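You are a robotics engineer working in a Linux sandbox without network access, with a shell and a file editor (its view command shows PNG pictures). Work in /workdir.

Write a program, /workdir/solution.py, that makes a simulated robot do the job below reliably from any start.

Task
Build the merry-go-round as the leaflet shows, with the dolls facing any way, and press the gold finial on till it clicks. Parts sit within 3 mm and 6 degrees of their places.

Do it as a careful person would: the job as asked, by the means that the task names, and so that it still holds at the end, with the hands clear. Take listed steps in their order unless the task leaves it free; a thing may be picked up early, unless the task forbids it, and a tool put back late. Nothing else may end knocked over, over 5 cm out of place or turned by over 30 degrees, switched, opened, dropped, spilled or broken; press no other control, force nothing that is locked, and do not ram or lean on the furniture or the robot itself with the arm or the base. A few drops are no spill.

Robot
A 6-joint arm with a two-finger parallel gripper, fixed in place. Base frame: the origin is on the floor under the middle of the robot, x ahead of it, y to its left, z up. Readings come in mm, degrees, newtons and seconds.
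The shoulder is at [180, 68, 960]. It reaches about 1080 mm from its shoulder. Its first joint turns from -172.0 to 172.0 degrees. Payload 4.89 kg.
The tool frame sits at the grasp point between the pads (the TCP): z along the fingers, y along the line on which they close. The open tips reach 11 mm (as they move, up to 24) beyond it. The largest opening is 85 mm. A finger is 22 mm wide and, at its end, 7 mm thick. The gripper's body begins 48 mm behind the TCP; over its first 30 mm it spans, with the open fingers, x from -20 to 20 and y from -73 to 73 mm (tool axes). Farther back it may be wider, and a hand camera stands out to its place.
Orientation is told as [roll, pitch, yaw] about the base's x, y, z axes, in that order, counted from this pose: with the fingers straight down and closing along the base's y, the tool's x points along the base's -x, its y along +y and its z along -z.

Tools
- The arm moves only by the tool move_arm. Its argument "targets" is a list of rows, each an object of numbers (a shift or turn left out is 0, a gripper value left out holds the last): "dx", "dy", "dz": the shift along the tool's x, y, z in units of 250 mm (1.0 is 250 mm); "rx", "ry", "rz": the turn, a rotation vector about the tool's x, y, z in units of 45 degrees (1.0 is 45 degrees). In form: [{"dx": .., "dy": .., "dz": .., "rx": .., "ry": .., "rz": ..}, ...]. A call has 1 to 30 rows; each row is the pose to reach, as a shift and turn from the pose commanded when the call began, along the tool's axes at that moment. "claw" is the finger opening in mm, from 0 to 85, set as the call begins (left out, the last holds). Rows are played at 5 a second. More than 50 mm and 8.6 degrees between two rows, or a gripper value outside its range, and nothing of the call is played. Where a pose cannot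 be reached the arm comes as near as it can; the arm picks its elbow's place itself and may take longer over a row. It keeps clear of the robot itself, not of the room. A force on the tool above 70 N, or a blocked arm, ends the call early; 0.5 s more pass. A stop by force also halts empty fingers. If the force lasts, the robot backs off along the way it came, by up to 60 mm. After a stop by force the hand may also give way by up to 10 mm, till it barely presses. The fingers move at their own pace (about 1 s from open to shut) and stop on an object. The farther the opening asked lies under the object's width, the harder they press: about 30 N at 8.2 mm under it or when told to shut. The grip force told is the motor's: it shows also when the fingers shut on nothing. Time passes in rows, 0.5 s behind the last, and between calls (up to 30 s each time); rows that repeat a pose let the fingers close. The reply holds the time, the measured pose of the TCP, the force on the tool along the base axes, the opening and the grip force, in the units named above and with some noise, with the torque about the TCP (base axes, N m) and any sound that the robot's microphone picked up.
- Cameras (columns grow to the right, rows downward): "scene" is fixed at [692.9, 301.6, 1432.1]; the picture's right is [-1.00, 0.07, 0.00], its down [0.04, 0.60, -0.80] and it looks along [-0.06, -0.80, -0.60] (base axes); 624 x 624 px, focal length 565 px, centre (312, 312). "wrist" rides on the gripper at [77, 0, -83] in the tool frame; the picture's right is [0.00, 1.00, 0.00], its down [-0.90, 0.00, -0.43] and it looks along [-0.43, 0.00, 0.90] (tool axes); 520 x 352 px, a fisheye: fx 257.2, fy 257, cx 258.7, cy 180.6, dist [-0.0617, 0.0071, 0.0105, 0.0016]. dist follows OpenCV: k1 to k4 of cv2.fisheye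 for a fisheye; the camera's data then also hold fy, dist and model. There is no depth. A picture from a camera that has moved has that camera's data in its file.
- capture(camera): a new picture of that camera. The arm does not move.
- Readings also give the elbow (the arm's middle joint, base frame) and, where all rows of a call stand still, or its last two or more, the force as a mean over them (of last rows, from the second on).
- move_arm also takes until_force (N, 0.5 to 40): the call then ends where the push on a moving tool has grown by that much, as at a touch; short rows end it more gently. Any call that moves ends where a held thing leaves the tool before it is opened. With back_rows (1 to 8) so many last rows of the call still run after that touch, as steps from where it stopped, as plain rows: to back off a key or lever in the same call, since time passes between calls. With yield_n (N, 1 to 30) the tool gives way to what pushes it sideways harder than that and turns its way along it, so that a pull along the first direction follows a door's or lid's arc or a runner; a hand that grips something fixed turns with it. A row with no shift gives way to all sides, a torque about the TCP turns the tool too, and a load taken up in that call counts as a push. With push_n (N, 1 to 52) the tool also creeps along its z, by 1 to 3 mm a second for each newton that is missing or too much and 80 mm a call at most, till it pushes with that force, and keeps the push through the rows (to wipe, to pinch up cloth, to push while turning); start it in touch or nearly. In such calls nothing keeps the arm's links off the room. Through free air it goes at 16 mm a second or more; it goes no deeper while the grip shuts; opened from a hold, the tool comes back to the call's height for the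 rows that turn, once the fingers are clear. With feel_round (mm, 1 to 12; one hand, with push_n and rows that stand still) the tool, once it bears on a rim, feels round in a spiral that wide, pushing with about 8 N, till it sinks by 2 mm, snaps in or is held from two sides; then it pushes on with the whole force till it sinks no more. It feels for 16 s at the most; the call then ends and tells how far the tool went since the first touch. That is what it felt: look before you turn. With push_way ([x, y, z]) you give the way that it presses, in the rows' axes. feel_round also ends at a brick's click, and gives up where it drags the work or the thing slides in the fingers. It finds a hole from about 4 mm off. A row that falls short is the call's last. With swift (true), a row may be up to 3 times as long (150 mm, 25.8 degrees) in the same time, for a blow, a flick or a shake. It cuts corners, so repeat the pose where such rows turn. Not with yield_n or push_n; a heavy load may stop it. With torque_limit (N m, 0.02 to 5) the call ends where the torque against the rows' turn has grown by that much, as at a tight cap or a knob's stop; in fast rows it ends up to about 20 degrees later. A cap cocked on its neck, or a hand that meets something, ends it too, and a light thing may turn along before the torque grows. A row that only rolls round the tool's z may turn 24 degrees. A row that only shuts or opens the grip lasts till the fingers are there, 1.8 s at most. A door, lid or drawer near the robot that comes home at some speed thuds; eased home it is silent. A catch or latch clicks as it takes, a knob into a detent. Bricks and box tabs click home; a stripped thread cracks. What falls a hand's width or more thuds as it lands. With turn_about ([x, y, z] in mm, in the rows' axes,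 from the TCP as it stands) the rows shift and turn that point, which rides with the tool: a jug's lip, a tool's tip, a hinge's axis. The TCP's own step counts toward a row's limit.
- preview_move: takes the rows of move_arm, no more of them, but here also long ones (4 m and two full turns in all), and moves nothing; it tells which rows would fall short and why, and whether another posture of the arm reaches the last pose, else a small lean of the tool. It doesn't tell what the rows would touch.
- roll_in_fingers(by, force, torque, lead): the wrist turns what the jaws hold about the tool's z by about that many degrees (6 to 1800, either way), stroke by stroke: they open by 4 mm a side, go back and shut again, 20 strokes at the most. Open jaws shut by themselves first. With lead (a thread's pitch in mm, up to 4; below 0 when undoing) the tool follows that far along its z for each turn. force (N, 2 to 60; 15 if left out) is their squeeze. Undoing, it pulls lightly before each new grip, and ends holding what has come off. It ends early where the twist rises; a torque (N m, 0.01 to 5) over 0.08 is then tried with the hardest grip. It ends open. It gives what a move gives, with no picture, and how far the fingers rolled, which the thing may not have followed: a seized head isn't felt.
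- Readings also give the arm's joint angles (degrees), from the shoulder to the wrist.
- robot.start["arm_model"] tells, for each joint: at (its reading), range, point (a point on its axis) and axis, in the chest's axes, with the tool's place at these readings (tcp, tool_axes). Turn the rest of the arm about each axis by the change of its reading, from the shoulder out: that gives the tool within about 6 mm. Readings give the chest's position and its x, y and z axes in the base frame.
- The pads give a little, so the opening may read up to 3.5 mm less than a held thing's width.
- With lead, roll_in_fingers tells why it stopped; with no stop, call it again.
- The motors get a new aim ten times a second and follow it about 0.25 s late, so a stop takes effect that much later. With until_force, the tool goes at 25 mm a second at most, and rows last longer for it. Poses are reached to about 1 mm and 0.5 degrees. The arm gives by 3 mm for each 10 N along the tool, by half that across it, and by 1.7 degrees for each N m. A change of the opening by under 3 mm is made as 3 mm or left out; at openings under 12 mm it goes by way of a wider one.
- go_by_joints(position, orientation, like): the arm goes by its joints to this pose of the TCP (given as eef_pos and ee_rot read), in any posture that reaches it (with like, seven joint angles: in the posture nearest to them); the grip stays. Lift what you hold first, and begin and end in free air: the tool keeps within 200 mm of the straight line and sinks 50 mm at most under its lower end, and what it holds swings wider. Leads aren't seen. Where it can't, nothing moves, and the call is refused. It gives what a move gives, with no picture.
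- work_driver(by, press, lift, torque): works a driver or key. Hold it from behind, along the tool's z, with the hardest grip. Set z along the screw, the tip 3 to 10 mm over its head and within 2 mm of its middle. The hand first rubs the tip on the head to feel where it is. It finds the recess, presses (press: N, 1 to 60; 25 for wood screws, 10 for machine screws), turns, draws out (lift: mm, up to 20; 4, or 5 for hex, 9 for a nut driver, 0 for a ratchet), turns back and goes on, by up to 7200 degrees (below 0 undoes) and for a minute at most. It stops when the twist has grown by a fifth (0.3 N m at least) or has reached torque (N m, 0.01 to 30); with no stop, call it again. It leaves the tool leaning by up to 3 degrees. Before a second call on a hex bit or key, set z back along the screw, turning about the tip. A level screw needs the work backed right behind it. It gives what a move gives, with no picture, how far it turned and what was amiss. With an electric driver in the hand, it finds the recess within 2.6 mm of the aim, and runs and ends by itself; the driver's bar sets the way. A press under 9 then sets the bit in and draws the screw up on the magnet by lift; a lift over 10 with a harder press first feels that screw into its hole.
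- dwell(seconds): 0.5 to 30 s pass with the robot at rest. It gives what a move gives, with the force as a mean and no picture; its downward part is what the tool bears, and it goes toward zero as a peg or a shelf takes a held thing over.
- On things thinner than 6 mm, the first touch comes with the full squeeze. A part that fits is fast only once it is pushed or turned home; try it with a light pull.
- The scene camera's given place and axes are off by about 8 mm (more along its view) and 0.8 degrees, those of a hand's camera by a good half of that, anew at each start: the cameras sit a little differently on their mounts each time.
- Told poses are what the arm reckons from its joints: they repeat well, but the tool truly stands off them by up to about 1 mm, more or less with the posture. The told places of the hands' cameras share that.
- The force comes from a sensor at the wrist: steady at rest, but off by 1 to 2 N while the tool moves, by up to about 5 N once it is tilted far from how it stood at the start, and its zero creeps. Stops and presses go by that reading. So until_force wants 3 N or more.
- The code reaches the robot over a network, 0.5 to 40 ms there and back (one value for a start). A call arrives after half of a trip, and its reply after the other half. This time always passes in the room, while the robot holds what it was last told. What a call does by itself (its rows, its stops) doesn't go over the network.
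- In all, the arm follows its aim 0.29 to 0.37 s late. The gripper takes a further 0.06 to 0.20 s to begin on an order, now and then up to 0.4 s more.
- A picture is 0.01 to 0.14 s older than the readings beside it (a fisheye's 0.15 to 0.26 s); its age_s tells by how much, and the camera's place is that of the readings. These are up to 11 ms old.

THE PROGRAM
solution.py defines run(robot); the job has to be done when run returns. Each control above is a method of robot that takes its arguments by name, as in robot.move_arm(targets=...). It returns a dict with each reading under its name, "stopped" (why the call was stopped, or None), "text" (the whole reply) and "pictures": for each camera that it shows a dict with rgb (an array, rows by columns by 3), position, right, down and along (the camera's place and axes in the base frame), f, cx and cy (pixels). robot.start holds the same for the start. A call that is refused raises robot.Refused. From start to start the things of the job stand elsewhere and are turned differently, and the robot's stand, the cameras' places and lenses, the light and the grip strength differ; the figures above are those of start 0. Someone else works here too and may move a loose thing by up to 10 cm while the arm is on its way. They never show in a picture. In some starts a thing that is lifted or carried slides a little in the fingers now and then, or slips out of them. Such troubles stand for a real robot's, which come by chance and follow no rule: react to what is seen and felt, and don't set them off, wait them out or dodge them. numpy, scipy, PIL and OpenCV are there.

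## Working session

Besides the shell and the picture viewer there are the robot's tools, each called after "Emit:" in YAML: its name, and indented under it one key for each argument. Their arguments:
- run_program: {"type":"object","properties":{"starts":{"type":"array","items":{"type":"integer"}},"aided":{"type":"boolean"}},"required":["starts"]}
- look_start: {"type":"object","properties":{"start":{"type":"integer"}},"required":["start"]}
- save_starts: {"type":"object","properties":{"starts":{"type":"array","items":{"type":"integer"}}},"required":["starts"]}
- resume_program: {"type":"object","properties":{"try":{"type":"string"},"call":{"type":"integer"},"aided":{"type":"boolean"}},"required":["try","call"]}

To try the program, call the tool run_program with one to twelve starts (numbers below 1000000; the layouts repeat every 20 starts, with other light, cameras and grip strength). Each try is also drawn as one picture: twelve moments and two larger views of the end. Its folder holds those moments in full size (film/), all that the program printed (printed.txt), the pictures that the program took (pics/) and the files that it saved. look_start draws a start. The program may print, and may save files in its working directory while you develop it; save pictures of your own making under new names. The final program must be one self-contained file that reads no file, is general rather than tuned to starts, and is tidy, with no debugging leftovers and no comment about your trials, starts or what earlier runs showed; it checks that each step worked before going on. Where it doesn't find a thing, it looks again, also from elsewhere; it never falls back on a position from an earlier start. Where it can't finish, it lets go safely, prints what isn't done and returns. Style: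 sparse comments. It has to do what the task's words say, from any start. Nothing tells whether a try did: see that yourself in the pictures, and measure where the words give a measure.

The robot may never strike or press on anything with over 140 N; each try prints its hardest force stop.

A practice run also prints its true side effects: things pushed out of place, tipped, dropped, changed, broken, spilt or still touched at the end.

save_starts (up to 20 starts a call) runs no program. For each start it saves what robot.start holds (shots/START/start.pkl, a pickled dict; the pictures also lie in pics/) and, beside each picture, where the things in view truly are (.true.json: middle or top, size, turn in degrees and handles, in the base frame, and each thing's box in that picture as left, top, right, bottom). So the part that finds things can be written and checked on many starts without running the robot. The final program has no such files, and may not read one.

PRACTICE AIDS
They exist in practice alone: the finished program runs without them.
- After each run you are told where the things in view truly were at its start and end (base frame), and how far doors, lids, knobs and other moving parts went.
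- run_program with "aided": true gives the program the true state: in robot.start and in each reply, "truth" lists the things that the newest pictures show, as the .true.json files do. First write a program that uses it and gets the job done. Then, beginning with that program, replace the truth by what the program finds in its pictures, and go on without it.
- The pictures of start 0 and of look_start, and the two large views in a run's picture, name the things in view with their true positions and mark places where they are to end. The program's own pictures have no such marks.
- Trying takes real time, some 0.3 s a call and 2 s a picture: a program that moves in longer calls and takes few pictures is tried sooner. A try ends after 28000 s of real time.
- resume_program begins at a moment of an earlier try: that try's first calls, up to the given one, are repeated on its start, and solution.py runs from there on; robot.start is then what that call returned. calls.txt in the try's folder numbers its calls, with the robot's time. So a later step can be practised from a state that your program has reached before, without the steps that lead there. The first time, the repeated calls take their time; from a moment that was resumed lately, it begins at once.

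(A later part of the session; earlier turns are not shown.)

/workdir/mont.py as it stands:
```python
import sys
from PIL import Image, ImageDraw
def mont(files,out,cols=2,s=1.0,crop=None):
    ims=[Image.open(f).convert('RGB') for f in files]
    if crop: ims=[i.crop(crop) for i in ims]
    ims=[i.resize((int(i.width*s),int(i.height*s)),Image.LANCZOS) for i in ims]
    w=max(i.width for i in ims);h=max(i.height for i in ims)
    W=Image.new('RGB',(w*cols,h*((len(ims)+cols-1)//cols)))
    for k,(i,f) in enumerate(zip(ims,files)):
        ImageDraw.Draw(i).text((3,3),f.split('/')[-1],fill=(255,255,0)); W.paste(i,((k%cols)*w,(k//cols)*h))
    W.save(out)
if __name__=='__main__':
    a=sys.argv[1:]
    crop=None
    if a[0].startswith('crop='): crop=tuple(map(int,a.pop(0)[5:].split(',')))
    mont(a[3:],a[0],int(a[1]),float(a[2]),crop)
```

```bash
cd /workdir && cat src/a_base.py src/b_view.py src/c_hand.py
```

```text
"""Builds the toy merry-go-round of the leaflet and presses its finial on."""
from dataclasses import dataclass, field, replace

import cv2
import numpy as np
from scipy import ndimage as ndi
from scipy.optimize import least_squares, minimize
from scipy.spatial.transform import Rotation

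UP = np.array([0.0, 0.0, 1.0])
DOWNWARD = np.diag([-1.0, 1.0, -1.0])


class Trouble(Exception):
    """A step did not work; it may be tried again."""


class Stuck(Exception):
    """The job cannot go on."""


def unit(v):
    return v / (np.linalg.norm(v, axis=-1, keepdims=True) + 1e-12)


def rot(vector):
    return Rotation.from_rotvec(vector, degrees=True).as_matrix()


def turn_of(matrix):
    return Rotation.from_matrix(matrix).as_rotvec(degrees=True)


def heading(angle):
    return np.array([np.cos(np.radians(angle)), np.sin(np.radians(angle)), 0.0])


def bearing(v):
    return np.degrees(np.arctan2(v[1], v[0]))


def wrap(angle, period=360.0):
    return (angle + period / 2) % period - period / 2


def apart(a, b):
    return float(np.hypot(a[0] - b[0], a[1] - b[1]))


def angle_between(a, b):
    return float(np.degrees(np.arccos(np.clip(unit(a) @ unit(b), -1, 1))))


def swing(a, b):
    """The shortest rotation that takes direction a to b."""
    axis = np.cross(a, b)
    if np.linalg.norm(axis) < 1e-9:
        axis = np.cross(a, [0.6, 0.8, 0.1])
    return rot(unit(axis) * angle_between(a, b))


def attitude(yaw, lean=0.0):
    """Tool axes; a positive lean brings the hand camera over the fingertips."""
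    return rot(UP * yaw) @ rot([0, lean, 0]) @ DOWNWARD


def ramp(x, low, high):
    return np.clip((x - low) / (high - low), 0, 1)


# ---------------------------------------------------------------- pictures

def greenness(r, g, b):
    return np.log(g) - 0.55 * np.log(r) - 0.45 * np.log(b)


def pale(r, g, b):
    return ramp(r, 1.15, 1.45) * ramp(-greenness(r, g, b), -0.14, -0.08)


COLOURS = {
    "table": lambda r, g, b: ramp(greenness(r, g, b), 0.04, 0.11) * ramp(-np.abs(np.log(r / b)), -0.6, -0.4) * ramp(g / r, 0.9, 1.0),
    "grey": lambda r, g, b: ramp(-np.abs(greenness(r, g, b)), -0.1, -0.06) * ramp(-np.abs(np.log(r / b) + 0.05), -0.5, -0.35) * ramp(g, 0.3, 0.4),
    "teal": lambda r, g, b: ramp((np.minimum(g, b) - r) / g, 0.15, 0.35) * ramp(g / b, 0.72, 0.85),
    "red": lambda r, g, b: ramp((r - np.maximum(g, b)) / r, 0.18, 0.42) * ramp((b - g) / r, -0.22, -0.12) * ramp((g - b) / r, -0.2, -0.1),
    "blue": lambda r, g, b: ramp((b - np.maximum(r, g)) / b, 0.12, 0.3),
    "green": lambda r, g, b: ramp((g - np.maximum(r, b)) / g, 0.17, 0.33),
    "yellow": lambda r, g, b: ramp((r - b) / r, 0.4, 0.62) * ramp((g - b) / r, 0.16, 0.3),
    "warm": lambda r, g, b: ramp((r - b) / r, 0.16, 0.34) * ramp(r / g, 0.95, 1.08),
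    "white": lambda r, g, b: pale(r, g, b) * ramp(b / r, 0.7, 0.85),
    "wood": lambda r, g, b: np.maximum(pale(r, g, b) * ramp(-b / r, -0.98, -0.9), ramp((r - b) / r, 0.1, 0.24) * ramp(r / g, 0.96, 1.04)) * ramp(g / r, 0.55, 0.68),
    "canopy": lambda r, g, b: np.maximum(COLOURS["red"](r, g, b), np.maximum(pale(r, g, b), COLOURS["wood"](r, g, b))),
    "pink": lambda r, g, b: ramp((r - g) / r, 0.15, 0.25) * ramp((b - g) / r, 0.03, 0.09),
}


class View:
    """One picture with its camera."""

    def __init__(self, picture, mount=np.zeros(6), tool=None, gap=85.0):
        self.rgb = np.asarray(picture["rgb"])[..., :3].astype(np.float32)
        self.told_p = np.array(picture["position"], float)
        self.told_R = Rotation.from_matrix(np.array([picture[k] for k in ("right", "down", "along")]).T).as_matrix()
        self.f = np.array([picture["f"], picture.get("fy", picture["f"])])
        self.c = np.array([picture["cx"], picture["cy"]])
        self.k = picture.get("dist")
        self.tool, self.gap = tool, gap
        self.open = np.ones(self.rgb.shape[:2], np.float32)
        self.grey, self.maps = np.full(3, 110.0, np.float32), {}
        self.remount(mount)
        if self.k is not None:
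            rows, columns = np.indices(self.open.shape)
            self.open[np.hypot(columns - self.c[0], rows - self.c[1]) > 0.96 * self.f[0]] = 0
        if tool is not None:
            for low, high in hand_boxes(gap, fingers_only=True):
                self.blank(box_corners(low - 1.5, high + 1.5) @ tool[1].T + tool[0])

    def remount(self, mount):
        self.p = self.told_p + self.told_R @ mount[:3]
        self.R = self.told_R @ rot(mount[3:])

    def _radial(self, t):
        s = t * t
        return 1 + s * (self.k[0] + s * (self.k[1] + s * (self.k[2] + s * self.k[3])))

    def project(self, points):
        q = (points - self.p) @ self.R
        if self.k is None:
            return q[..., :2] / np.maximum(q[..., 2:], 1.0) * self.f + self.c
        r = np.hypot(q[..., 0], q[..., 1]) + 1e-9
        t = np.minimum(np.arctan2(r, q[..., 2]), 1.5)
        return q[..., :2] * (t * self._radial(t) / r)[..., None] * self.f + self.c

    def ray(self, uv):
        a = (np.asarray(uv, float) - self.c) / self.f
        if self.k is None:
            return unit(np.concatenate([a, np.ones_like(a[..., :1])], -1)) @ self.R.T
        r = t = np.linalg.norm(a, axis=-1, keepdims=True) + 1e-9
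        for _ in range(8):
            t = r / self._radial(t)
        return np.concatenate([a / r * np.sin(t), np.cos(t)], -1) @ self.R.T

    def on_level(self, uv, z):
        d = self.ray(uv)
        return self.p + d * ((z - self.p[2]) / np.minimum(d[..., 2:], -0.02))

    @staticmethod
    def sample(image, uv, how=cv2.INTER_LINEAR):
        flat = np.asarray(uv, np.float32).reshape(-1, 2)
        rows = np.pad(flat, ((0, -len(flat) % 256 or 256), (0, 0))).reshape(-1, 256, 2)
        out = cv2.remap(image, rows, None, how).reshape((-1,) + image.shape[2:])
        return out[:len(flat)].reshape(np.shape(uv)[:-1] + image.shape[2:])

    def shows(self, uv):
        return self.sample(self.open, uv) > 0.99

    def balance(self, board, fallback):
        """Takes the board's grey as the measure of the light's colour and strength."""
        u, v = np.meshgrid(np.linspace(-410, 410, 83), np.linspace(-150, 150, 31))
        points = board.world(np.stack([u, v, 0 * u], -1).reshape(-1, 3))
        pixels = np.round(self.project(points) / 3) * 3
        pixels = np.unique(pixels[self.shows(pixels)], axis=0)
        rgb = self.sample(self.rgb, pixels) + 1
        logs = np.log(rgb / fallback * fallback.mean())
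        plain = (np.abs(logs[:, 1] - 0.55 * logs[:, 0] - 0.45 * logs[:, 2]) < 0.08) & (np.abs(logs[:, 0] - logs[:, 2]) < 0.4)
        rgb = rgb[plain & (rgb.mean(1) > 35) & (rgb.mean(1) < 175)]
        self.grey, self.maps = np.median(rgb, axis=0) if len(rgb) > 40 else fallback, {}

    def colour(self, name):
        if name not in self.maps:
            if "rgb" not in self.maps:
                tint = self.grey / self.grey.mean() / np.float32([0.95, 1.0, 1.05])
                self.maps["rgb"] = (cv2.GaussianBlur(self.rgb, (0, 0), 0.7) / tint + 4) / (self.grey.mean() + 4)
            self.maps[name] = np.float32(COLOURS[name](*np.moveaxis(self.maps["rgb"], -1, 0)))
        return self.maps[name]

    def blank(self, edges):
        """Leaves out the part of the picture that a convex body covers."""
        steps = np.linspace(0, 1, 7)[:, None, None, None]
        points = (edges[:, None] * steps + edges[None] * (1 - steps)).reshape(-1, 3)
        points = points[(points - self.p) @ self.R[:, 2] > 5]
        if len(points) > 2:
            hull = cv2.convexHull(self.project(points).clip(-4000, 4000).astype(np.float32))
            cv2.fillConvexPoly(self.open, np.round(hull).astype(np.int32), 0)


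# ---------------------------------------------------------------- the hand's shape

CAMERA_AT = np.array([77.0, 0.0, -83.0])


def tip_reach(gap):
    """How far the fingertips stand beyond the TCP at an opening."""
    return 11.0 + 0.93 * (np.sqrt(57.15 ** 2 - (gap / 2 - 4.9) ** 2) - 43.0)


def hand_boxes(gap, fingers_only=False):
    tip, half = tip_reach(gap), gap / 2
    boxes = [((-20, -38, -80), (20, 38, -48))]
    for low, high in (((-11, half, tip - 24), (11, half + 7.5, tip)),
                      ((-11, half, tip - 38), (11, half + 13, tip - 24)),
                      ((-15, half + 4, tip - 52), (15, half + 30, tip - 34)),
                      ((-19.5, half / 2 + 4, -62), (19.5, half / 2 + 52, tip - 48)),
                      ((-19.5, 0, -100), (19.5, half / 3 + 59, -58))):
        boxes += [(low, high), ((low[0], -high[1], low[2]), (high[0], -low[1], high[2]))]
    if not fingers_only:
        boxes += [((-53, -17, -118), (-30, 17, -83)), ((64, -13, -112), (94, 13, -80)), ((35, -7, -130), (70, 7, -103))]
    return [(np.array(low, float), np.array(high, float)) for low, high in boxes]


def box_corners(low, high):
    return np.array([[x, y, z] for x in (low[0], high[0]) for y in (low[1], high[1]) for z in (low[2], high[2])])
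```

```bash
cd /workdir && cat src/d_board.py src/e_parts.py
```

```text
# ---------------------------------------------------------------- the board

BOARD_HALF = np.array([430.0, 170.0])
BOARD_THICK = 8.0
GRID_STEP = np.array([49.78, 49.35])


class Board:
    """The grey project board: u runs along it, v away from the robot."""

    def __init__(self, x):
        self.x = np.array(x, float)
        self.centre, self.z, self.yaw = self.x[:3], self.x[2], self.x[3]
        self.axes = rot(UP * self.yaw)

    def world(self, local):
        return np.asarray(local, float) @ self.axes.T + self.centre

    def local(self, points):
        return (points - self.centre) @ self.axes

    def inset(self, points):
        """How far points lie inside the board's edge."""
        return (BOARD_HALF - np.abs(self.local(points)[..., :2])).min(-1)

    def floor(self, points):
        return np.where(self.inset(points) > 0, self.z, self.z - BOARD_THICK)


def outline_score(views, x, margin):
    along, across = np.linspace(-0.95, 0.95, 30), np.linspace(-0.9, 0.9, 20)
    edge = np.array([(a, s, 0, s) for s in (-1, 1) for a in along] + [(s, a, s, 0) for s in (-1, 1) for a in across])
    offsets = np.array([0.3, 0.65, 1.0, -0.3, -0.65, -1.0])[:, None, None] * margin
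    flat = edge[:, :2] * BOARD_HALF + offsets * edge[:, 2:]
    points = Board(x).world(np.concatenate([flat, 0 * flat[..., :1]], -1))
    total = 0.0
    for view in views:
        uv = view.project(points)
        green = view.sample(view.colour("table"), uv)
        total += ((green[:3] - green[3:]) * view.shows(uv).all(0)).mean()
    return total / len(views)


def fit_outline(views, x, margins):
    for margin in margins:
        start = x + np.vstack([np.zeros(4), np.diag([margin, margin, margin, margin / 8]) / 2])
        x = minimize(lambda y: -outline_score(views, y, margin), x, method="Nelder-Mead",
                     options=dict(initial_simplex=start, xatol=0.5, fatol=1e-3)).x
    return x, outline_score(views, x, margins[-1])


def board_in_scene(view):
    """A first estimate from the fixed camera, searched for round each teal patch."""
    count, _, stats, centres = cv2.connectedComponentsWithStats((view.colour("teal") > 0.5).astype(np.uint8))
    guesses = []
    for i in 1 + np.argsort(-stats[1:count, cv2.CC_STAT_AREA])[:3]:
        for z in np.arange(620.0, 900.0, 30.0):
            spot = view.on_level(centres[i], z + 15)
            for yaw in bearing(spot) - 90 + np.arange(-72.0, 73.0, 6.0):
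                for back in (0.0, 45.0):
                    x = np.r_[(spot - heading(yaw + 90) * back)[:2], z, yaw]
                    guesses.append((outline_score([view], x, 60), tuple(x)))
    fits = [fit_outline([view], np.array(x), (50, 25)) for _, x in sorted(guesses)[-6:]]
    x, score = max(fits, key=lambda fit: fit[1], default=(None, 0.0))
    return Board(x) if score > 0.35 else None


def grid_ridges(view, board, reach):
    """Points of the board's printed lines, with where the picture shows them."""
    between = np.array([0.28, 0.5, 0.72])
    cells = [(i, j + b, 0, 1) for i in range(-8, 9) for j in range(-3, 3) for b in between]
    cells += [(i + b, j, 1, 0) for i in range(-8, 8) for j in range(-3, 4) for b in between]
    cells = np.array(cells)
    local = np.c_[cells[:, :2] * GRID_STEP, np.zeros(len(cells))]
    tangent = np.c_[cells[:, 2:], np.zeros(len(cells))]
    normal = tangent[:, [1, 0, 2]]
    distance = np.linalg.norm(board.world(local) - view.p, axis=1)
    local, tangent, normal = (a[distance < 440] for a in (local, tangent, normal))
    steps = np.arange(-reach - 6, reach + 6.1, 0.5)
    strip = local[:, None, None] + normal[:, None, None] * steps[:, None] + tangent[:, None, None] * np.arange(-4.0, 5, 2)[:, None, None]
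    uv = view.project(board.world(strip))
    light = np.log(view.sample(view.rgb, uv, cv2.INTER_CUBIC).mean((1, 3)).clip(5))
    usable = view.shows(uv).all(1) & (view.sample(view.colour("grey"), uv).mean(1) > 0.5)
    usable = ndi.minimum_filter1d(usable, 21, axis=1, mode="constant")
    ridge = -ndi.gaussian_filter1d(light, 2.5, axis=1, order=2) * usable
    ridge *= np.abs(np.roll(light, 9, 1) - np.roll(light, -9, 1)) < 0.08
    rows, i = np.arange(len(local)), ridge[:, 1:-1].argmax(1) + 1
    a, b, c = ridge[rows, i - 1], ridge[rows, i], ridge[rows, i + 1]
    found = local + normal * (steps[i] + 0.25 * (a - c) / np.minimum(a - 2 * b + c, -1e-9))[:, None]
    at = view.project(board.world(found))
    across = unit(view.project(board.world(found + tangent)) - at)[:, ::-1] * [1, -1]
    keep = (b > 0.0012) & (a > 0) & (c > 0)
    return local[keep], at[keep], across[keep]


def calibrate(views, board, height=None):
    """Finds the hand camera's true mounting and the board's place from its grid."""
    x = np.r_[np.zeros(6), fit_outline(views, board.x, (40, 20))[0]]

    def level(y):
        return y if height is None else np.r_[y[:8], height, y[9]]

    for reach, scale in ((20, 4.0), (14, 2.0), (6, 0.7), (3, 0.3), (3, 0.3)):
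        seen = [grid_ridges(view, Board(x[6:]), reach) for view in views]

        def misfit(y):
            frame, out = Board(level(y)[6:]), [y[:6] / [30, 30, 30, 3, 3, 3]]
            for view, (local, at, across) in zip(views, seen):
                view.remount(y[:6])
                out.append(((view.project(frame.world(local)) - at) * across).sum(1))
            return np.concatenate(out)

        x = level(least_squares(misfit, x, loss="cauchy", f_scale=scale).x)
        errors = np.abs(misfit(x)[6:])
    return x[:6], Board(x[6:]), int((errors < 0.5).sum()), float(np.median(errors))


# ---------------------------------------------------------------- the parts

def ball(radius, height):
    return [(radius * np.sin(a), height - radius * np.cos(a)) for a in np.linspace(0.15, np.pi - 0.15, 11)]


@dataclass
class Shape:
    """A turned part: convex pieces as (colour, [(radius, height)]), rims as (x, y, height, radius, bright side, facing)."""
    pieces: list
    rims: list = field(default_factory=list)
    period: float = 0.0
    reversible: bool = False

    def __post_init__(self):
        self.radius = max(r for _, outline in self.pieces for r, _ in outline)
        self.height = max(h for _, outline in self.pieces for _, h in outline)
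        turn = np.linspace(0, 2 * np.pi, 96 if self.radius > 30 else 40, endpoint=False)
        self.skins = [np.array([(r * np.cos(a), r * np.sin(a), h) for r, h in outline for a in turn]) for _, outline in self.pieces]


def tube(colour, radius, height, bore):
    rims = [(0, 0, height, bore, -1, 1), (0, 0, 0, bore, -1, -1)]
    if colour == "white":
        rims += [(0, 0, height, radius, 1, 1), (0, 0, 0, radius, 1, -1)]
    return Shape([(colour, [(radius, 0), (radius, height)])], rims, reversible=True)


def doll(colour):
    return Shape([(colour, [(10, 0), (11, 14), (10.5, 26), (7, 37)]), ("warm", ball(9.5, 46.5))])


DECK_TOP, SEAT_CIRCLE, POLE_CIRCLE = 16.0, 54.0, 76.0
AXLE_TOP, PLINTH_TOP = 178.0, 22.0

SHAPES = {
    "plinth": Shape([("teal", [(68, 0), (68, 12), (60, 16), (30, 21), (6, PLINTH_TOP)]),
                     ("warm", [(5, PLINTH_TOP), (5, AXLE_TOP - 8), (4, AXLE_TOP)])]),
    "ring": tube("white", 20, 8, 5.5),
    "deck": Shape([("wood", [(89, 0), (89, DECK_TOP)]), (None, [(15, DECK_TOP), (15, 32)])],
                  [(0, 0, DECK_TOP, 89, 1, 1), (0, 0, 32, 5.5, -1, 1)]
                  + [(*(POLE_CIRCLE * heading(45 + 90 * i))[:2], DECK_TOP, 5.5, -1, 1) for i in range(4)], period=90),
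    "column": tube("yellow", 15, 57, 5.5),
    "red tub": tube("red", 20, 22, 12),
    "blue tub": tube("blue", 20, 22, 12),
    "yellow doll": doll("yellow"),
    "green doll": doll("green"),
    "pole": Shape([("white", [(5, 0), (5, 85)])], reversible=True),
    "canopy": Shape([("canopy", [(94, 0), (94, 10), (16, 36)]), (None, [(15, 36), (15, 50)])], [(0, 0, 50, 5.5, -1, 1)], period=60),
    "collar": tube("blue", 13, 10, 5.5),
    "finial": Shape([("yellow", [(8, 0), (11.5, 4), (13, 10), (13, 13), (11, 20), (7, 26)]), ("yellow", [(7, 26), (1, 36)])], [(0, 0, 0, 4, -1, -1)]),
}


@dataclass(eq=False)
class Part:
    """A part's pose: p is the middle of its foot, R's third column its axis."""
    kind: str
    p: np.ndarray
    R: np.ndarray
    score: float = 0.0
    stance: str = "upright"

    @property
    def shape(self):
        return SHAPES[self.kind]

    @property
    def axis(self):
        return self.R[:, 2]

    @property
    def middle(self):
        return self.at(self.shape.height / 2)

    def at(self, height):
        return self.p + self.axis * height

    def world(self, local):
        return local @ self.R.T + self.p

    def carried(self, p, R):
        return replace(self, p=R @ self.p + p, R=R @ self.R)

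    def within(self, p, R):
        return replace(self, p=R.T @ (self.p - p), R=R.T @ self.R)


def outlines(part, eye):
    """Each piece's outline as seen from a point: (corners in a flat view, corners on the part)."""
    toward = unit(part.middle - eye)
    if part.shape.radius > 30 and np.linalg.norm(part.middle - eye) < 220:
        toward = unit(toward + unit(-part.axis * np.sign((eye - part.p) @ part.axis)))
    frame = swing(UP, toward)

    def flat(points):
        q = (points - eye) @ frame
        return (q[:, :2] / np.maximum(q[:, 2:], 0.05 * np.linalg.norm(q, axis=1, keepdims=True)) * 1000).astype(np.float32)

    hulls = []
    for skin in part.shape.skins:
        seen = flat(part.world(skin))
        order = cv2.convexHull(seen, returnPoints=False)[:, 0]
        hulls.append((seen[order], skin[order]))
    return flat, hulls


def inside(hull, points, margin=0.0):
    edge = unit(np.roll(hull, -1, 0) - hull)
    offset = points[:, None] - hull
    return (edge[:, 0] * offset[..., 1] - edge[:, 1] * offset[..., 0]).min(1) > -margin


def contour_points(view, part, spacing):
    """The part's visible edges: (colour or None for a rim, points on the part, pixels, outward normals)."""
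    flat, hulls = outlines(part, view.p)
    eye = (view.p - part.p) @ part.R
    scale = view.f[0] / np.linalg.norm(part.middle - view.p)
    order = np.argsort([abs(np.clip(eye[2], s[:, 2].min(), s[:, 2].max()) - eye[2]) for s in part.shape.skins])
    found = []

    def add(colour, points, tangents, sign, keep):
        uv = view.project(part.world(points))
        t = unit(view.project(part.world(points + 0.2 * tangents)) - uv)
        found.append((colour, points[keep], uv[keep], (sign * t[:, ::-1] * [1, -1])[keep]))

    for x, y, h, r, bright, facing in part.shape.rims:
        if facing * unit(eye - [x, y, h])[2] > 0.4:
            a = np.linspace(0, 2 * np.pi, int(np.clip(2 * np.pi * r * scale / spacing, 12, 80)), endpoint=False)
            points = np.stack([x + r * np.cos(a), y + r * np.sin(a), h + 0 * a], 1)
            keep = np.ones(len(a), bool)
            for (hull, _), skin in zip(hulls, part.shape.skins):
                if facing > 0 and skin[:, 2].min() >= h - 0.1:
                    keep &= ~inside(hull, flat(part.world(points)), 15)
            add(None, points, np.stack([-np.sin(a), np.cos(a), 0 * a], 1), -facing * bright, keep)
    for i, ((colour, _), (hull, corners)) in enumerate(zip(part.shape.pieces, hulls)):
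        if colour:
            run = np.r_[0, np.cumsum(np.linalg.norm(np.roll(hull, -1, 0) - hull, axis=1))]
            marks = np.linspace(0, run[-1], int(np.clip(run[-1] * view.f[0] / 1000 / spacing, 16, 90)), endpoint=False)
            k = np.searchsorted(run, marks, side="right") - 1
            step = (np.roll(corners, -1, 0) - corners)[k]
            points = corners[k] + step * ((marks - run[k]) / np.diff(run)[k])[:, None]
            keep = np.ones(len(k), bool)
            for j, (other, _) in enumerate(hulls):
                behind = list(order).index(j) > list(order).index(i)
                if j != i and not (behind and part.shape.pieces[j][0] == "teal"):
                    keep &= ~inside(other, flat(part.world(points)), 500 / view.f[0])
            add(colour, points, unit(step), 1, keep)
    return [entry for entry in found if len(entry[1])]


def measure_edges(view, part, reach, others):
    """Looks across each expected edge for the true one."""
    steps = np.arange(-reach - 4, reach + 4.1, 0.5)
    out = []
    for colour, points, uv, normal in contour_points(view, part, 3.0):
        keep = view.shows(uv + 3 * normal) & view.shows(uv - 3 * normal)
        for other in others:
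            flat, hulls = outlines(other, view.p)
            for (hull, corners) in hulls:
                where = part.world(points)
                nearer = np.linalg.norm(other.world(corners.mean(0)) - view.p) < np.linalg.norm(where - view.p, axis=1)
                if other.shape.radius > 30:
                    nearer = where[:, 2] < other.world(corners)[:, 2].max() - 3
                keep &= ~(nearer & inside(hull, flat(where), 2500 / view.f[0]))
        if not keep.any():
            continue
        points, uv, normal = points[keep], uv[keep], normal[keep]
        strip = uv[:, None, None] + normal[:, None, None] * steps[:, None] + (normal[:, ::-1] * [1, -1])[:, None, None] * np.array([-0.8, 0, 0.8])[:, None, None]
        rgb = view.sample(view.rgb, strip, cv2.INTER_CUBIC).mean(1) / view.grey.mean()
        slope = ndi.gaussian_filter1d(rgb, 1.6, axis=1, order=1)
        if colour:
            strength = np.linalg.norm(slope, axis=-1)
            member = view.sample(view.colour(colour), strip).mean(1)
        else:
            strength = -slope.sum(-1) / 1.7
            member = 1.8 * np.log(rgb.mean(-1).clip(0.05))
        member = ndi.uniform_filter1d(member, 3, axis=1)
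        contrast = (np.roll(member, 4, 1) - np.roll(member, -4, 1)).clip(0, 1)
        peak = (strength >= np.roll(strength, 1, 1)) & (strength > np.roll(strength, -1, 1)) & (np.abs(steps) <= reach)
        merit = np.sqrt(strength.clip(0)) * contrast * peak * (1 - 0.4 * (steps / reach) ** 2)
        rows, i = np.arange(len(uv)), merit[:, 1:-1].argmax(1) + 1
        a, b, c = strength[rows, i - 1], strength[rows, i], strength[rows, i + 1]
        offset = steps[i] + 0.25 * (a - c) / np.minimum(a - 2 * b + c, -1e-9)
        good = (merit[rows, i] > 0) & (contrast[rows, i] > 0.25) & (b > 0.012)
        out.append((points, normal, np.where(good, offset, 0), good * ramp(contrast[rows, i], 0.0, 0.6), np.full(len(uv), bool(colour))))
    return [np.concatenate(column) for column in zip(*out)] if out else None


def refine(part, views, prior, reaches=(8, 6, 4, 3, 2, 2), others=()):
    """Fits a part's pose to its edges. prior(part) gives the likely pose, a frame and the spreads in that frame."""
    others = [other for other in others if other.kind != part.kind or apart(other.p, part.p) > 8]
    swell = 0.0
    for reach in reaches:
        likely, frame, spread = prior(part)
        pivot = part.middle
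        tilt = turn_of(part.R @ likely.R.T) if part.shape.period else turn_of(swing(likely.axis, part.axis))
        stiff = np.zeros((7, 7))
        stiff[:3, :3] = stiff[3:6, 3:6] = frame.T
        stiff[6, 6] = 1
        stiff /= np.r_[spread, 0.4][:, None]
        strain = stiff @ np.r_[pivot - likely.middle, tilt, swell]
        rows, wanted, trust, hits, expected = [], [], [], 0.0, 0.0
        for view in views:
            near = [o for o in others if angle_between(o.middle - view.p, pivot - view.p) < np.degrees(
                (o.shape.height + 2 * o.shape.radius) / 1.5 / np.linalg.norm(o.middle - view.p)
                + (part.shape.height + 2 * part.shape.radius) / 2 / np.linalg.norm(pivot - view.p))]
            edges = measure_edges(view, part, reach, near)
            if edges is None:
                continue
            points, normal, offset, good, outer = edges
            where = part.world(points)
            uv = view.project(where)
            grad = np.stack([((view.project(where + 0.1 * e) - uv) * normal).sum(1) / 0.1 for e in np.eye(3)], 1)
            rows.append(np.c_[grad, np.radians(np.cross(where - pivot, grad)), outer])
            wanted.append(offset - swell * outer)
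            trust.append(good * min(1.0, 20 / (good.sum() + 1e-9)) / 0.4 ** 2)
            hits += ((good > 0) * np.exp(-0.5 * (wanted[-1] / 1.0) ** 2)).sum()
            expected += len(offset)
        if not rows:
            return replace(part, score=0.0)
        J, wanted, trust = np.vstack(rows), np.concatenate(wanted), np.concatenate(trust)
        step = np.zeros(7)
        for width in (reach, reach / 2, reach / 4, reach / 4):
            w = trust / (1 + ((J @ step - wanted) / max(width, 0.6)) ** 2) ** 1.5
            step = np.linalg.solve((J.T * w) @ J + stiff.T @ stiff + 1e-3 * np.eye(7), (J.T * w) @ wanted - stiff.T @ strain)
        turn, swell = rot(step[3:6]), swell + step[6]
        part = replace(part, p=pivot + step[:3] + turn @ (part.p - pivot), R=turn @ part.R, score=hits / (expected + 8))
    return part


def around(likely, shift=(8, 8, 1), turn=(1, 1, 10), frame=np.eye(3)):
    return lambda part: (likely, frame, np.r_[shift, turn])
```

View /workdir/start0/pics/000_scene.png

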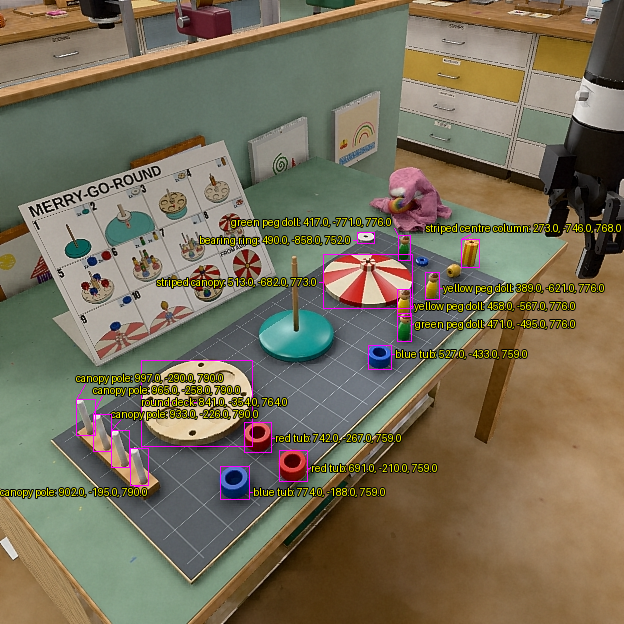

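```bash
cd /workdir && cat core0.py && python3 -c "
import pickle,json
s=pickle.load(open('shots/0/start.pkl','rb'))
print({k:(v if k not in ('pictures','text') else '...') for k,v in s.items()})
t=json.load(open('shots/0/pics/000_scene.true.json'))
print(t.keys()); 
for o in t['things']: print(o)
"; ls runs runs/005_start0 runs/005_start0/pics; cat solution.py | tail -40
```

```text
import numpy as np, pickle, time
from scipy.spatial.transform import Rotation as Rot
R0=np.diag([-1.,1,-1])
def rz(a): return Rot.from_euler('z',a,degrees=True).as_matrix()
def ry(a): return Rot.from_euler('y',a,degrees=True).as_matrix()
def pose(r): return np.array(r['eef_pos'],float), Rot.from_euler('xyz',r['ee_rot'],degrees=True).as_matrix()@R0
def ori(yaw,th): return rz(yaw)@ry(th)@R0
class A:
    def __init__(s,robot):
        s.robot=robot; s.r=robot.start; s.p,s.R=pose(s.r); s.log=[]
    def go(s,p,R=None,hold=1,v=45,**k):
        R=s.R if R is None else R
        d=s.R.T@(np.array(p,float)-s.p); w=Rot.from_matrix(s.R.T@R).as_rotvec(degrees=True)
        n=int(max(np.linalg.norm(d)/v,np.linalg.norm(w)/8.4))+1
        ts=list((np.arange(n)+1)/n)+[1]*hold
        rows=[dict(zip(['dx','dy','dz','rx','ry','rz'],map(float,np.r_[d/250,w/45]*t))) for t in ts]
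        s.r=s.robot.move_arm(targets=rows,**k)
        if s.r['stopped']: s.p,s.R=pose(s.r); print('STOP',s.r['stopped'])
        else: s.p,s.R=np.array(p,float),R
        pass
    def err(s):
        p,R=pose(s.r); print(s.r['time'],np.round(s.p,1),'err',np.round(p-s.p,1),np.round(Rot.from_matrix(R@s.R.T).as_rotvec(degrees=True),2),s.r['contact_force'],s.r['finger_gap'],s.r['gripper_force'])
    def dwell(s,t): s.r=s.robot.dwell(seconds=t)
    def cap(s,c='wrist',tag=''):
        r=s.robot.capture(camera=c); s.log.append(dict(tag=tag,cam=c,pic=r['pictures'][c],r={k:v for k,v in s.r.items() if k not in('pictures','truth')},truth=r.get('truth')))
    def camto(s,c,yaw,th,**k):
        R=ori(yaw,th); s.go(np.array(c)-R@[77,0,-83.],R,**k)
    def save(s): pickle.dump(s.log,open('log.pkl','wb'))
{'stopped': None, 'text': '...', 'time': 0.0, 'eef_pos': [354.7, -246.5, 1091.2], 'ee_rot': [-0.1, 0.0, 0.0], 'contact_force': [0.0, 0.0, 0.0], 'torque': [0.0, 0.0, 0.0], 'finger_gap': 85.1, 'gripper_force': 0.0, 'joint angles': [-60.3, -17.9, 0.0, 112.5, 94.6, 90.1, -60.3], 'elbow': [1.0, 116.9, 1364.1], 'chest position': [-0.0, 0.2, 960.0], 'chest axes': [[1.0, -0.0002, 0.0], [0.0002, 1.0, 0.0], [0.0, 0.0, 1.0]], 'pictures': '...', 'arm_model': {'at': [-60.29, -17.94, 0.0, 112.51, 94.61, 90.05, -60.28], 'range': [[-170.0, 170.0], [-95.0, 112.0], [0.0, 0.0], [2.0, 164.0], [-66.0, 273.0], [-170.0, 170.0], [-175.0, 175.0]], 'point': [[60.0, 0.0, 0.0], [179.9, 68.4, 0.0], [179.9, 68.4, 0.0], [1.2, 117.2, 404.3], [194.8, -222.2, 373.1], [305.2, -159.3, 373.1], [354.7, -246.2, 273.2]], 'axis': [[0.0, 0.0, 1.0], [0.8686, 0.4956, 0.0], [0.0, 0.0, 0.0], [0.8686, 0.4956, 0.0], [-0.8686, -0.4956, 0.0], [-0.4956, 0.8686, -0.0009], [-0.0004, -0.0012, -1.0]], 'slides': [False, False, False, False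, False, False, False], 'tcp': [354.6, -246.4, 131.2], 'tool_axes': [[-1.0, 0.0002, 0.0004], [0.0002, 1.0, -0.0012], [-0.0004, -0.0012, -1.0]]}}
dict_keys(['time_s', 'things'])
{'name': 'bearing ring', 'centre': [490.0, -858.0, 752.0], 'size': [40.0, 40.0, 8.0], 'yaw': 162.0, 'tilt': 0, 'foot_top_z': [748.0, 756.0], 'box': [357, 232, 374, 243]}
{'name': 'round deck', 'centre': [841.0, -354.0, 764.0], 'size': [178.0, 178.0, 32.0], 'yaw': -135.0, 'tilt': 0, 'foot_top_z': [748.0, 780.0], 'box': [141, 360, 252, 446]}
{'name': 'striped centre column', 'centre': [273.0, -746.0, 768.0], 'size': [30.0, 30.0, 57.0], 'yaw': -176.0, 'tilt': 0, 'foot_top_z': [740.0, 797.0], 'box': [461, 239, 479, 267]}
{'name': 'red tub', 'centre': [691.0, -210.0, 759.0], 'size': [40.0, 40.0, 22.0], 'yaw': 145.0, 'tilt': 0, 'foot_top_z': [748.0, 770.0], 'box': [279, 450, 307, 481]}
{'name': 'yellow peg doll', 'centre': [389.0, -621.0, 776.0], 'size': [22.0, 22.0, 56.0], 'yaw': -158.0, 'tilt': 0, 'foot_top_z': [748.0, 804.0], 'box': [425, 272, 439, 299]}
{'name': 'canopy pole', 'centre': [902.0, -195.0, 790.0], 'size': [10.0, 10.0, 85.0], 'yaw': -135.0, 'tilt': 0, 'foot_top_z': [748.0, 833.0], 'box': [130, 448, 148, 485]}
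{'name': 'blue tub', 'centre': [774.0, -188.0, 759.0], 'size': [40.0, 40.0, 22.0], 'yaw': -135.0, 'tilt': 0, 'foot_top_z': [748.0, 770.0], 'box': [220, 466, 249, 499]}
{'name': 'green peg doll', 'centre': [471.0, -495.0, 776.0], 'size': [22.0, 22.0, 56.0], 'yaw': -152.0, 'tilt': 0, 'foot_top_z': [748.0, 804.0], 'box': [397, 313, 411, 341]}
{'name': 'canopy pole', 'centre': [933.0, -226.0, 790.0], 'size': [10.0, 10.0, 85.0], 'yaw': -135.0, 'tilt': 0, 'foot_top_z': [748.0, 833.0], 'box': [111, 430, 129, 467]}
{'name': 'red tub', 'centre': [742.0, -267.0, 759.0], 'size': [40.0, 40.0, 22.0], 'yaw': 126.0, 'tilt': 0, 'foot_top_z': [748.0, 770.0], 'box': [244, 422, 271, 452]}
{'name': 'yellow peg doll', 'centre': [458.0, -567.0, 776.0], 'size': [22.0, 22.0, 56.0], 'yaw': -150.0, 'tilt': 0, 'foot_top_z': [748.0, 804.0], 'box': [397, 289, 410, 316]}
{'name': 'canopy pole', 'centre': [965.0, -258.0, 790.0], 'size': [10.0, 10.0, 85.0], 'yaw': -135.0, 'tilt': 0, 'foot_top_z': [748.0, 833.0], 'box': [93, 414, 111, 451]}
{'name': 'blue tub', 'centre': [527.0, -433.0, 759.0], 'size': [40.0, 40.0, 22.0], 'yaw': -92.0, 'tilt': 0, 'foot_top_z': [748.0, 770.0], 'box': [368, 345, 391, 369]}
{'name': 'green peg doll', 'centre': [417.0, -771.0, 776.0], 'size': [22.0, 22.0, 56.0], 'yaw': -27.0, 'tilt': 0, 'foot_top_z': [748.0, 804.0], 'box': [398, 235, 410, 260]}
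{'name': 'canopy pole', 'centre': [997.0, -290.0, 790.0], 'size': [10.0, 10.0, 85.0], 'yaw': -135.0, 'tilt': 0, 'foot_top_z': [748.0, 833.0], 'box': [76, 399, 95, 435]}
{'name': 'striped canopy', 'centre': [513.0, -682.0, 773.0], 'size': [188.0, 188.0, 50.0], 'yaw': -135.0, 'tilt': 0, 'foot_top_z': [748.0, 798.0], 'box': [323, 254, 412, 308]}
runs:
002_start14
003_start0
004_start0
004_start1
004_start2
004_start3
004_start4
004_start6
005_start0
005_start1
005_start11
005_start12
005_start14
005_start16
005_start18
005_start3
005_start4
005_start8

runs/005_start0:
calls.txt
film
film.png
log.pkl
pics
printed.txt
solution.py

runs/005_start0/pics:
000_scene.json
000_scene.png
000_wrist.json
000_wrist.png
003_wrist.json
003_wrist.png
006_wrist.json
006_wrist.png
008_wrist.json
008_wrist.png
011_wrist.json
011_wrist.png
013_wrist.json
013_wrist.png
016_wrist.json
016_wrist.png
018_wrist.json
018_wrist.png
020_wrist.json
020_wrist.png
023_wrist.json
023_wrist.png
025_wrist.json
025_wrist.png
028_wrist.json
028_wrist.png
030_wrist.json
030_wrist.png
032_wrist.json
032_wrist.png
036_wrist.json
036_wrist.png
038_wrist.json
038_wrist.png
042_wrist.json
042_wrist.png
046_wrist.json
046_wrist.png
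049_wrist.json
049_wrist.png
053_wrist.json
053_wrist.png
        s.r=s.robot.move_arm(targets=rows,**k)
        if s.r['stopped']: s.p,s.R=pose(s.r); print('STOP',s.r['stopped'])
        else: s.p,s.R=np.array(p,float),R
        pass
    def err(s):
        p,R=pose(s.r); print(s.r['time'],np.round(s.p,1),'err',np.round(p-s.p,1),np.round(Rot.from_matrix(R@s.R.T).as_rotvec(degrees=True),2),s.r['contact_force'],s.r['finger_gap'],s.r['gripper_force'])
    def dwell(s,t): s.r=s.robot.dwell(seconds=t)
    def cap(s,c='wrist',tag=''):
        r=s.robot.capture(camera=c); s.log.append(dict(tag=tag,cam=c,pic=r['pictures'][c],r={k:v for k,v in s.r.items() if k not in('pictures','truth')},truth=r.get('truth')))
    def camto(s,c,yaw,th,**k):
        R=ori(yaw,th); s.go(np.array(c)-R@[77,0,-83.],R,**k)
    def save(s): pickle.dump(s.log,open('log.pkl','wb'))
def run(robot):
    a=A(robot)
    T=robot.start['truth']
    p0=[np.array(o['centre']) for o in T if o['name']=='canopy pole'][0]
    b=np.array([p0[0]-902+635,p0[1]+195-487,0])
    U=np.array([.7071,.7071,0]);V=np.array([.7071,-.7071,0]);Z=np.array([0,0,1.])
    a.go([a.p[0],a.p[1],1080])
    for u,v,z,yaw,th in [(330,-90,1060,-45,10),(170,-60,1080,-135,30),(0,-130,1090,-45,0),(-170,-60,1080,45,30),(-330,-90,1060,-45,10),(-250,-50,1040,-100,-15),
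        (-400,-120,930,-45,10),(-400,40,930,-45,10),(-420,-40,930,-135,30),(-150,-140,960,-45,0),(150,-140,960,-45,0),(400,-120,960,-45,10),(260,30,980,-45,25)]:
        a.camto(b+U*u+V*v+Z*z,yaw,th,hold=1)
        a.cap()
    if abs(p0[0]-902)<1 and abs(p0[1]+195)<.6 and abs(robot.start['eef_pos'][0]-354.7)<.2:
        a.go(b+U*200-V*150+Z*1000,ori(-45,0))
        ax=np.array([668,-520,0.])
        a.go(ax-V*130+Z*920,ori(-45,-45)); a.cap(tag='axle')
        a.go(ax-V*130+Z*815,ori(-45,-45)); a.cap(tag='base')
        a.go(ax-V*130+Z*960,ori(-45,-45))
        a.go(ax+Z*960-V*10,ori(-45,-20)); a.cap(tag='tip')
        f=np.array([319,-691,761.])
        a.go(f+Z*130,ori(-45,0))
        a.go(f+Z*45+V*10,ori(-45,40),claw=85); a.cap(tag='finial')
        a.go(f+Z*90,ori(-45,0))
        a.go(f+Z*75-V*20,ori(-45,-45)); a.cap(tag='finial side')
        d=np.array([471,-495,776.])
        a.go(d+Z*80-V*50,ori(-45,-45))
        a.go(d+Z*20-V*40,ori(-45,-45)); a.cap(tag='doll')
        a.go(d+Z*120-V*40,ori(-45,-45))
    a.save()
```

```bash
cd /workdir && python3 mont.py crop=0,130,624,600 v/all1.png 4 0.8 shots/{0,1,2,3,4,5,6,7,8,9,10,11}/pics/000_scene.png && python3 mont.py crop=0,130,624,600 v/all2.png 4 0.8 shots/{12,13,14,15,16,17,18,19}/pics/000_scene.png; ls v | head -80
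```

```text
a.png
all.txt
all1.png
all2.png
b.png
leaf.png
m0.png
m1.png
m2.png
m3.png
m4.png
```

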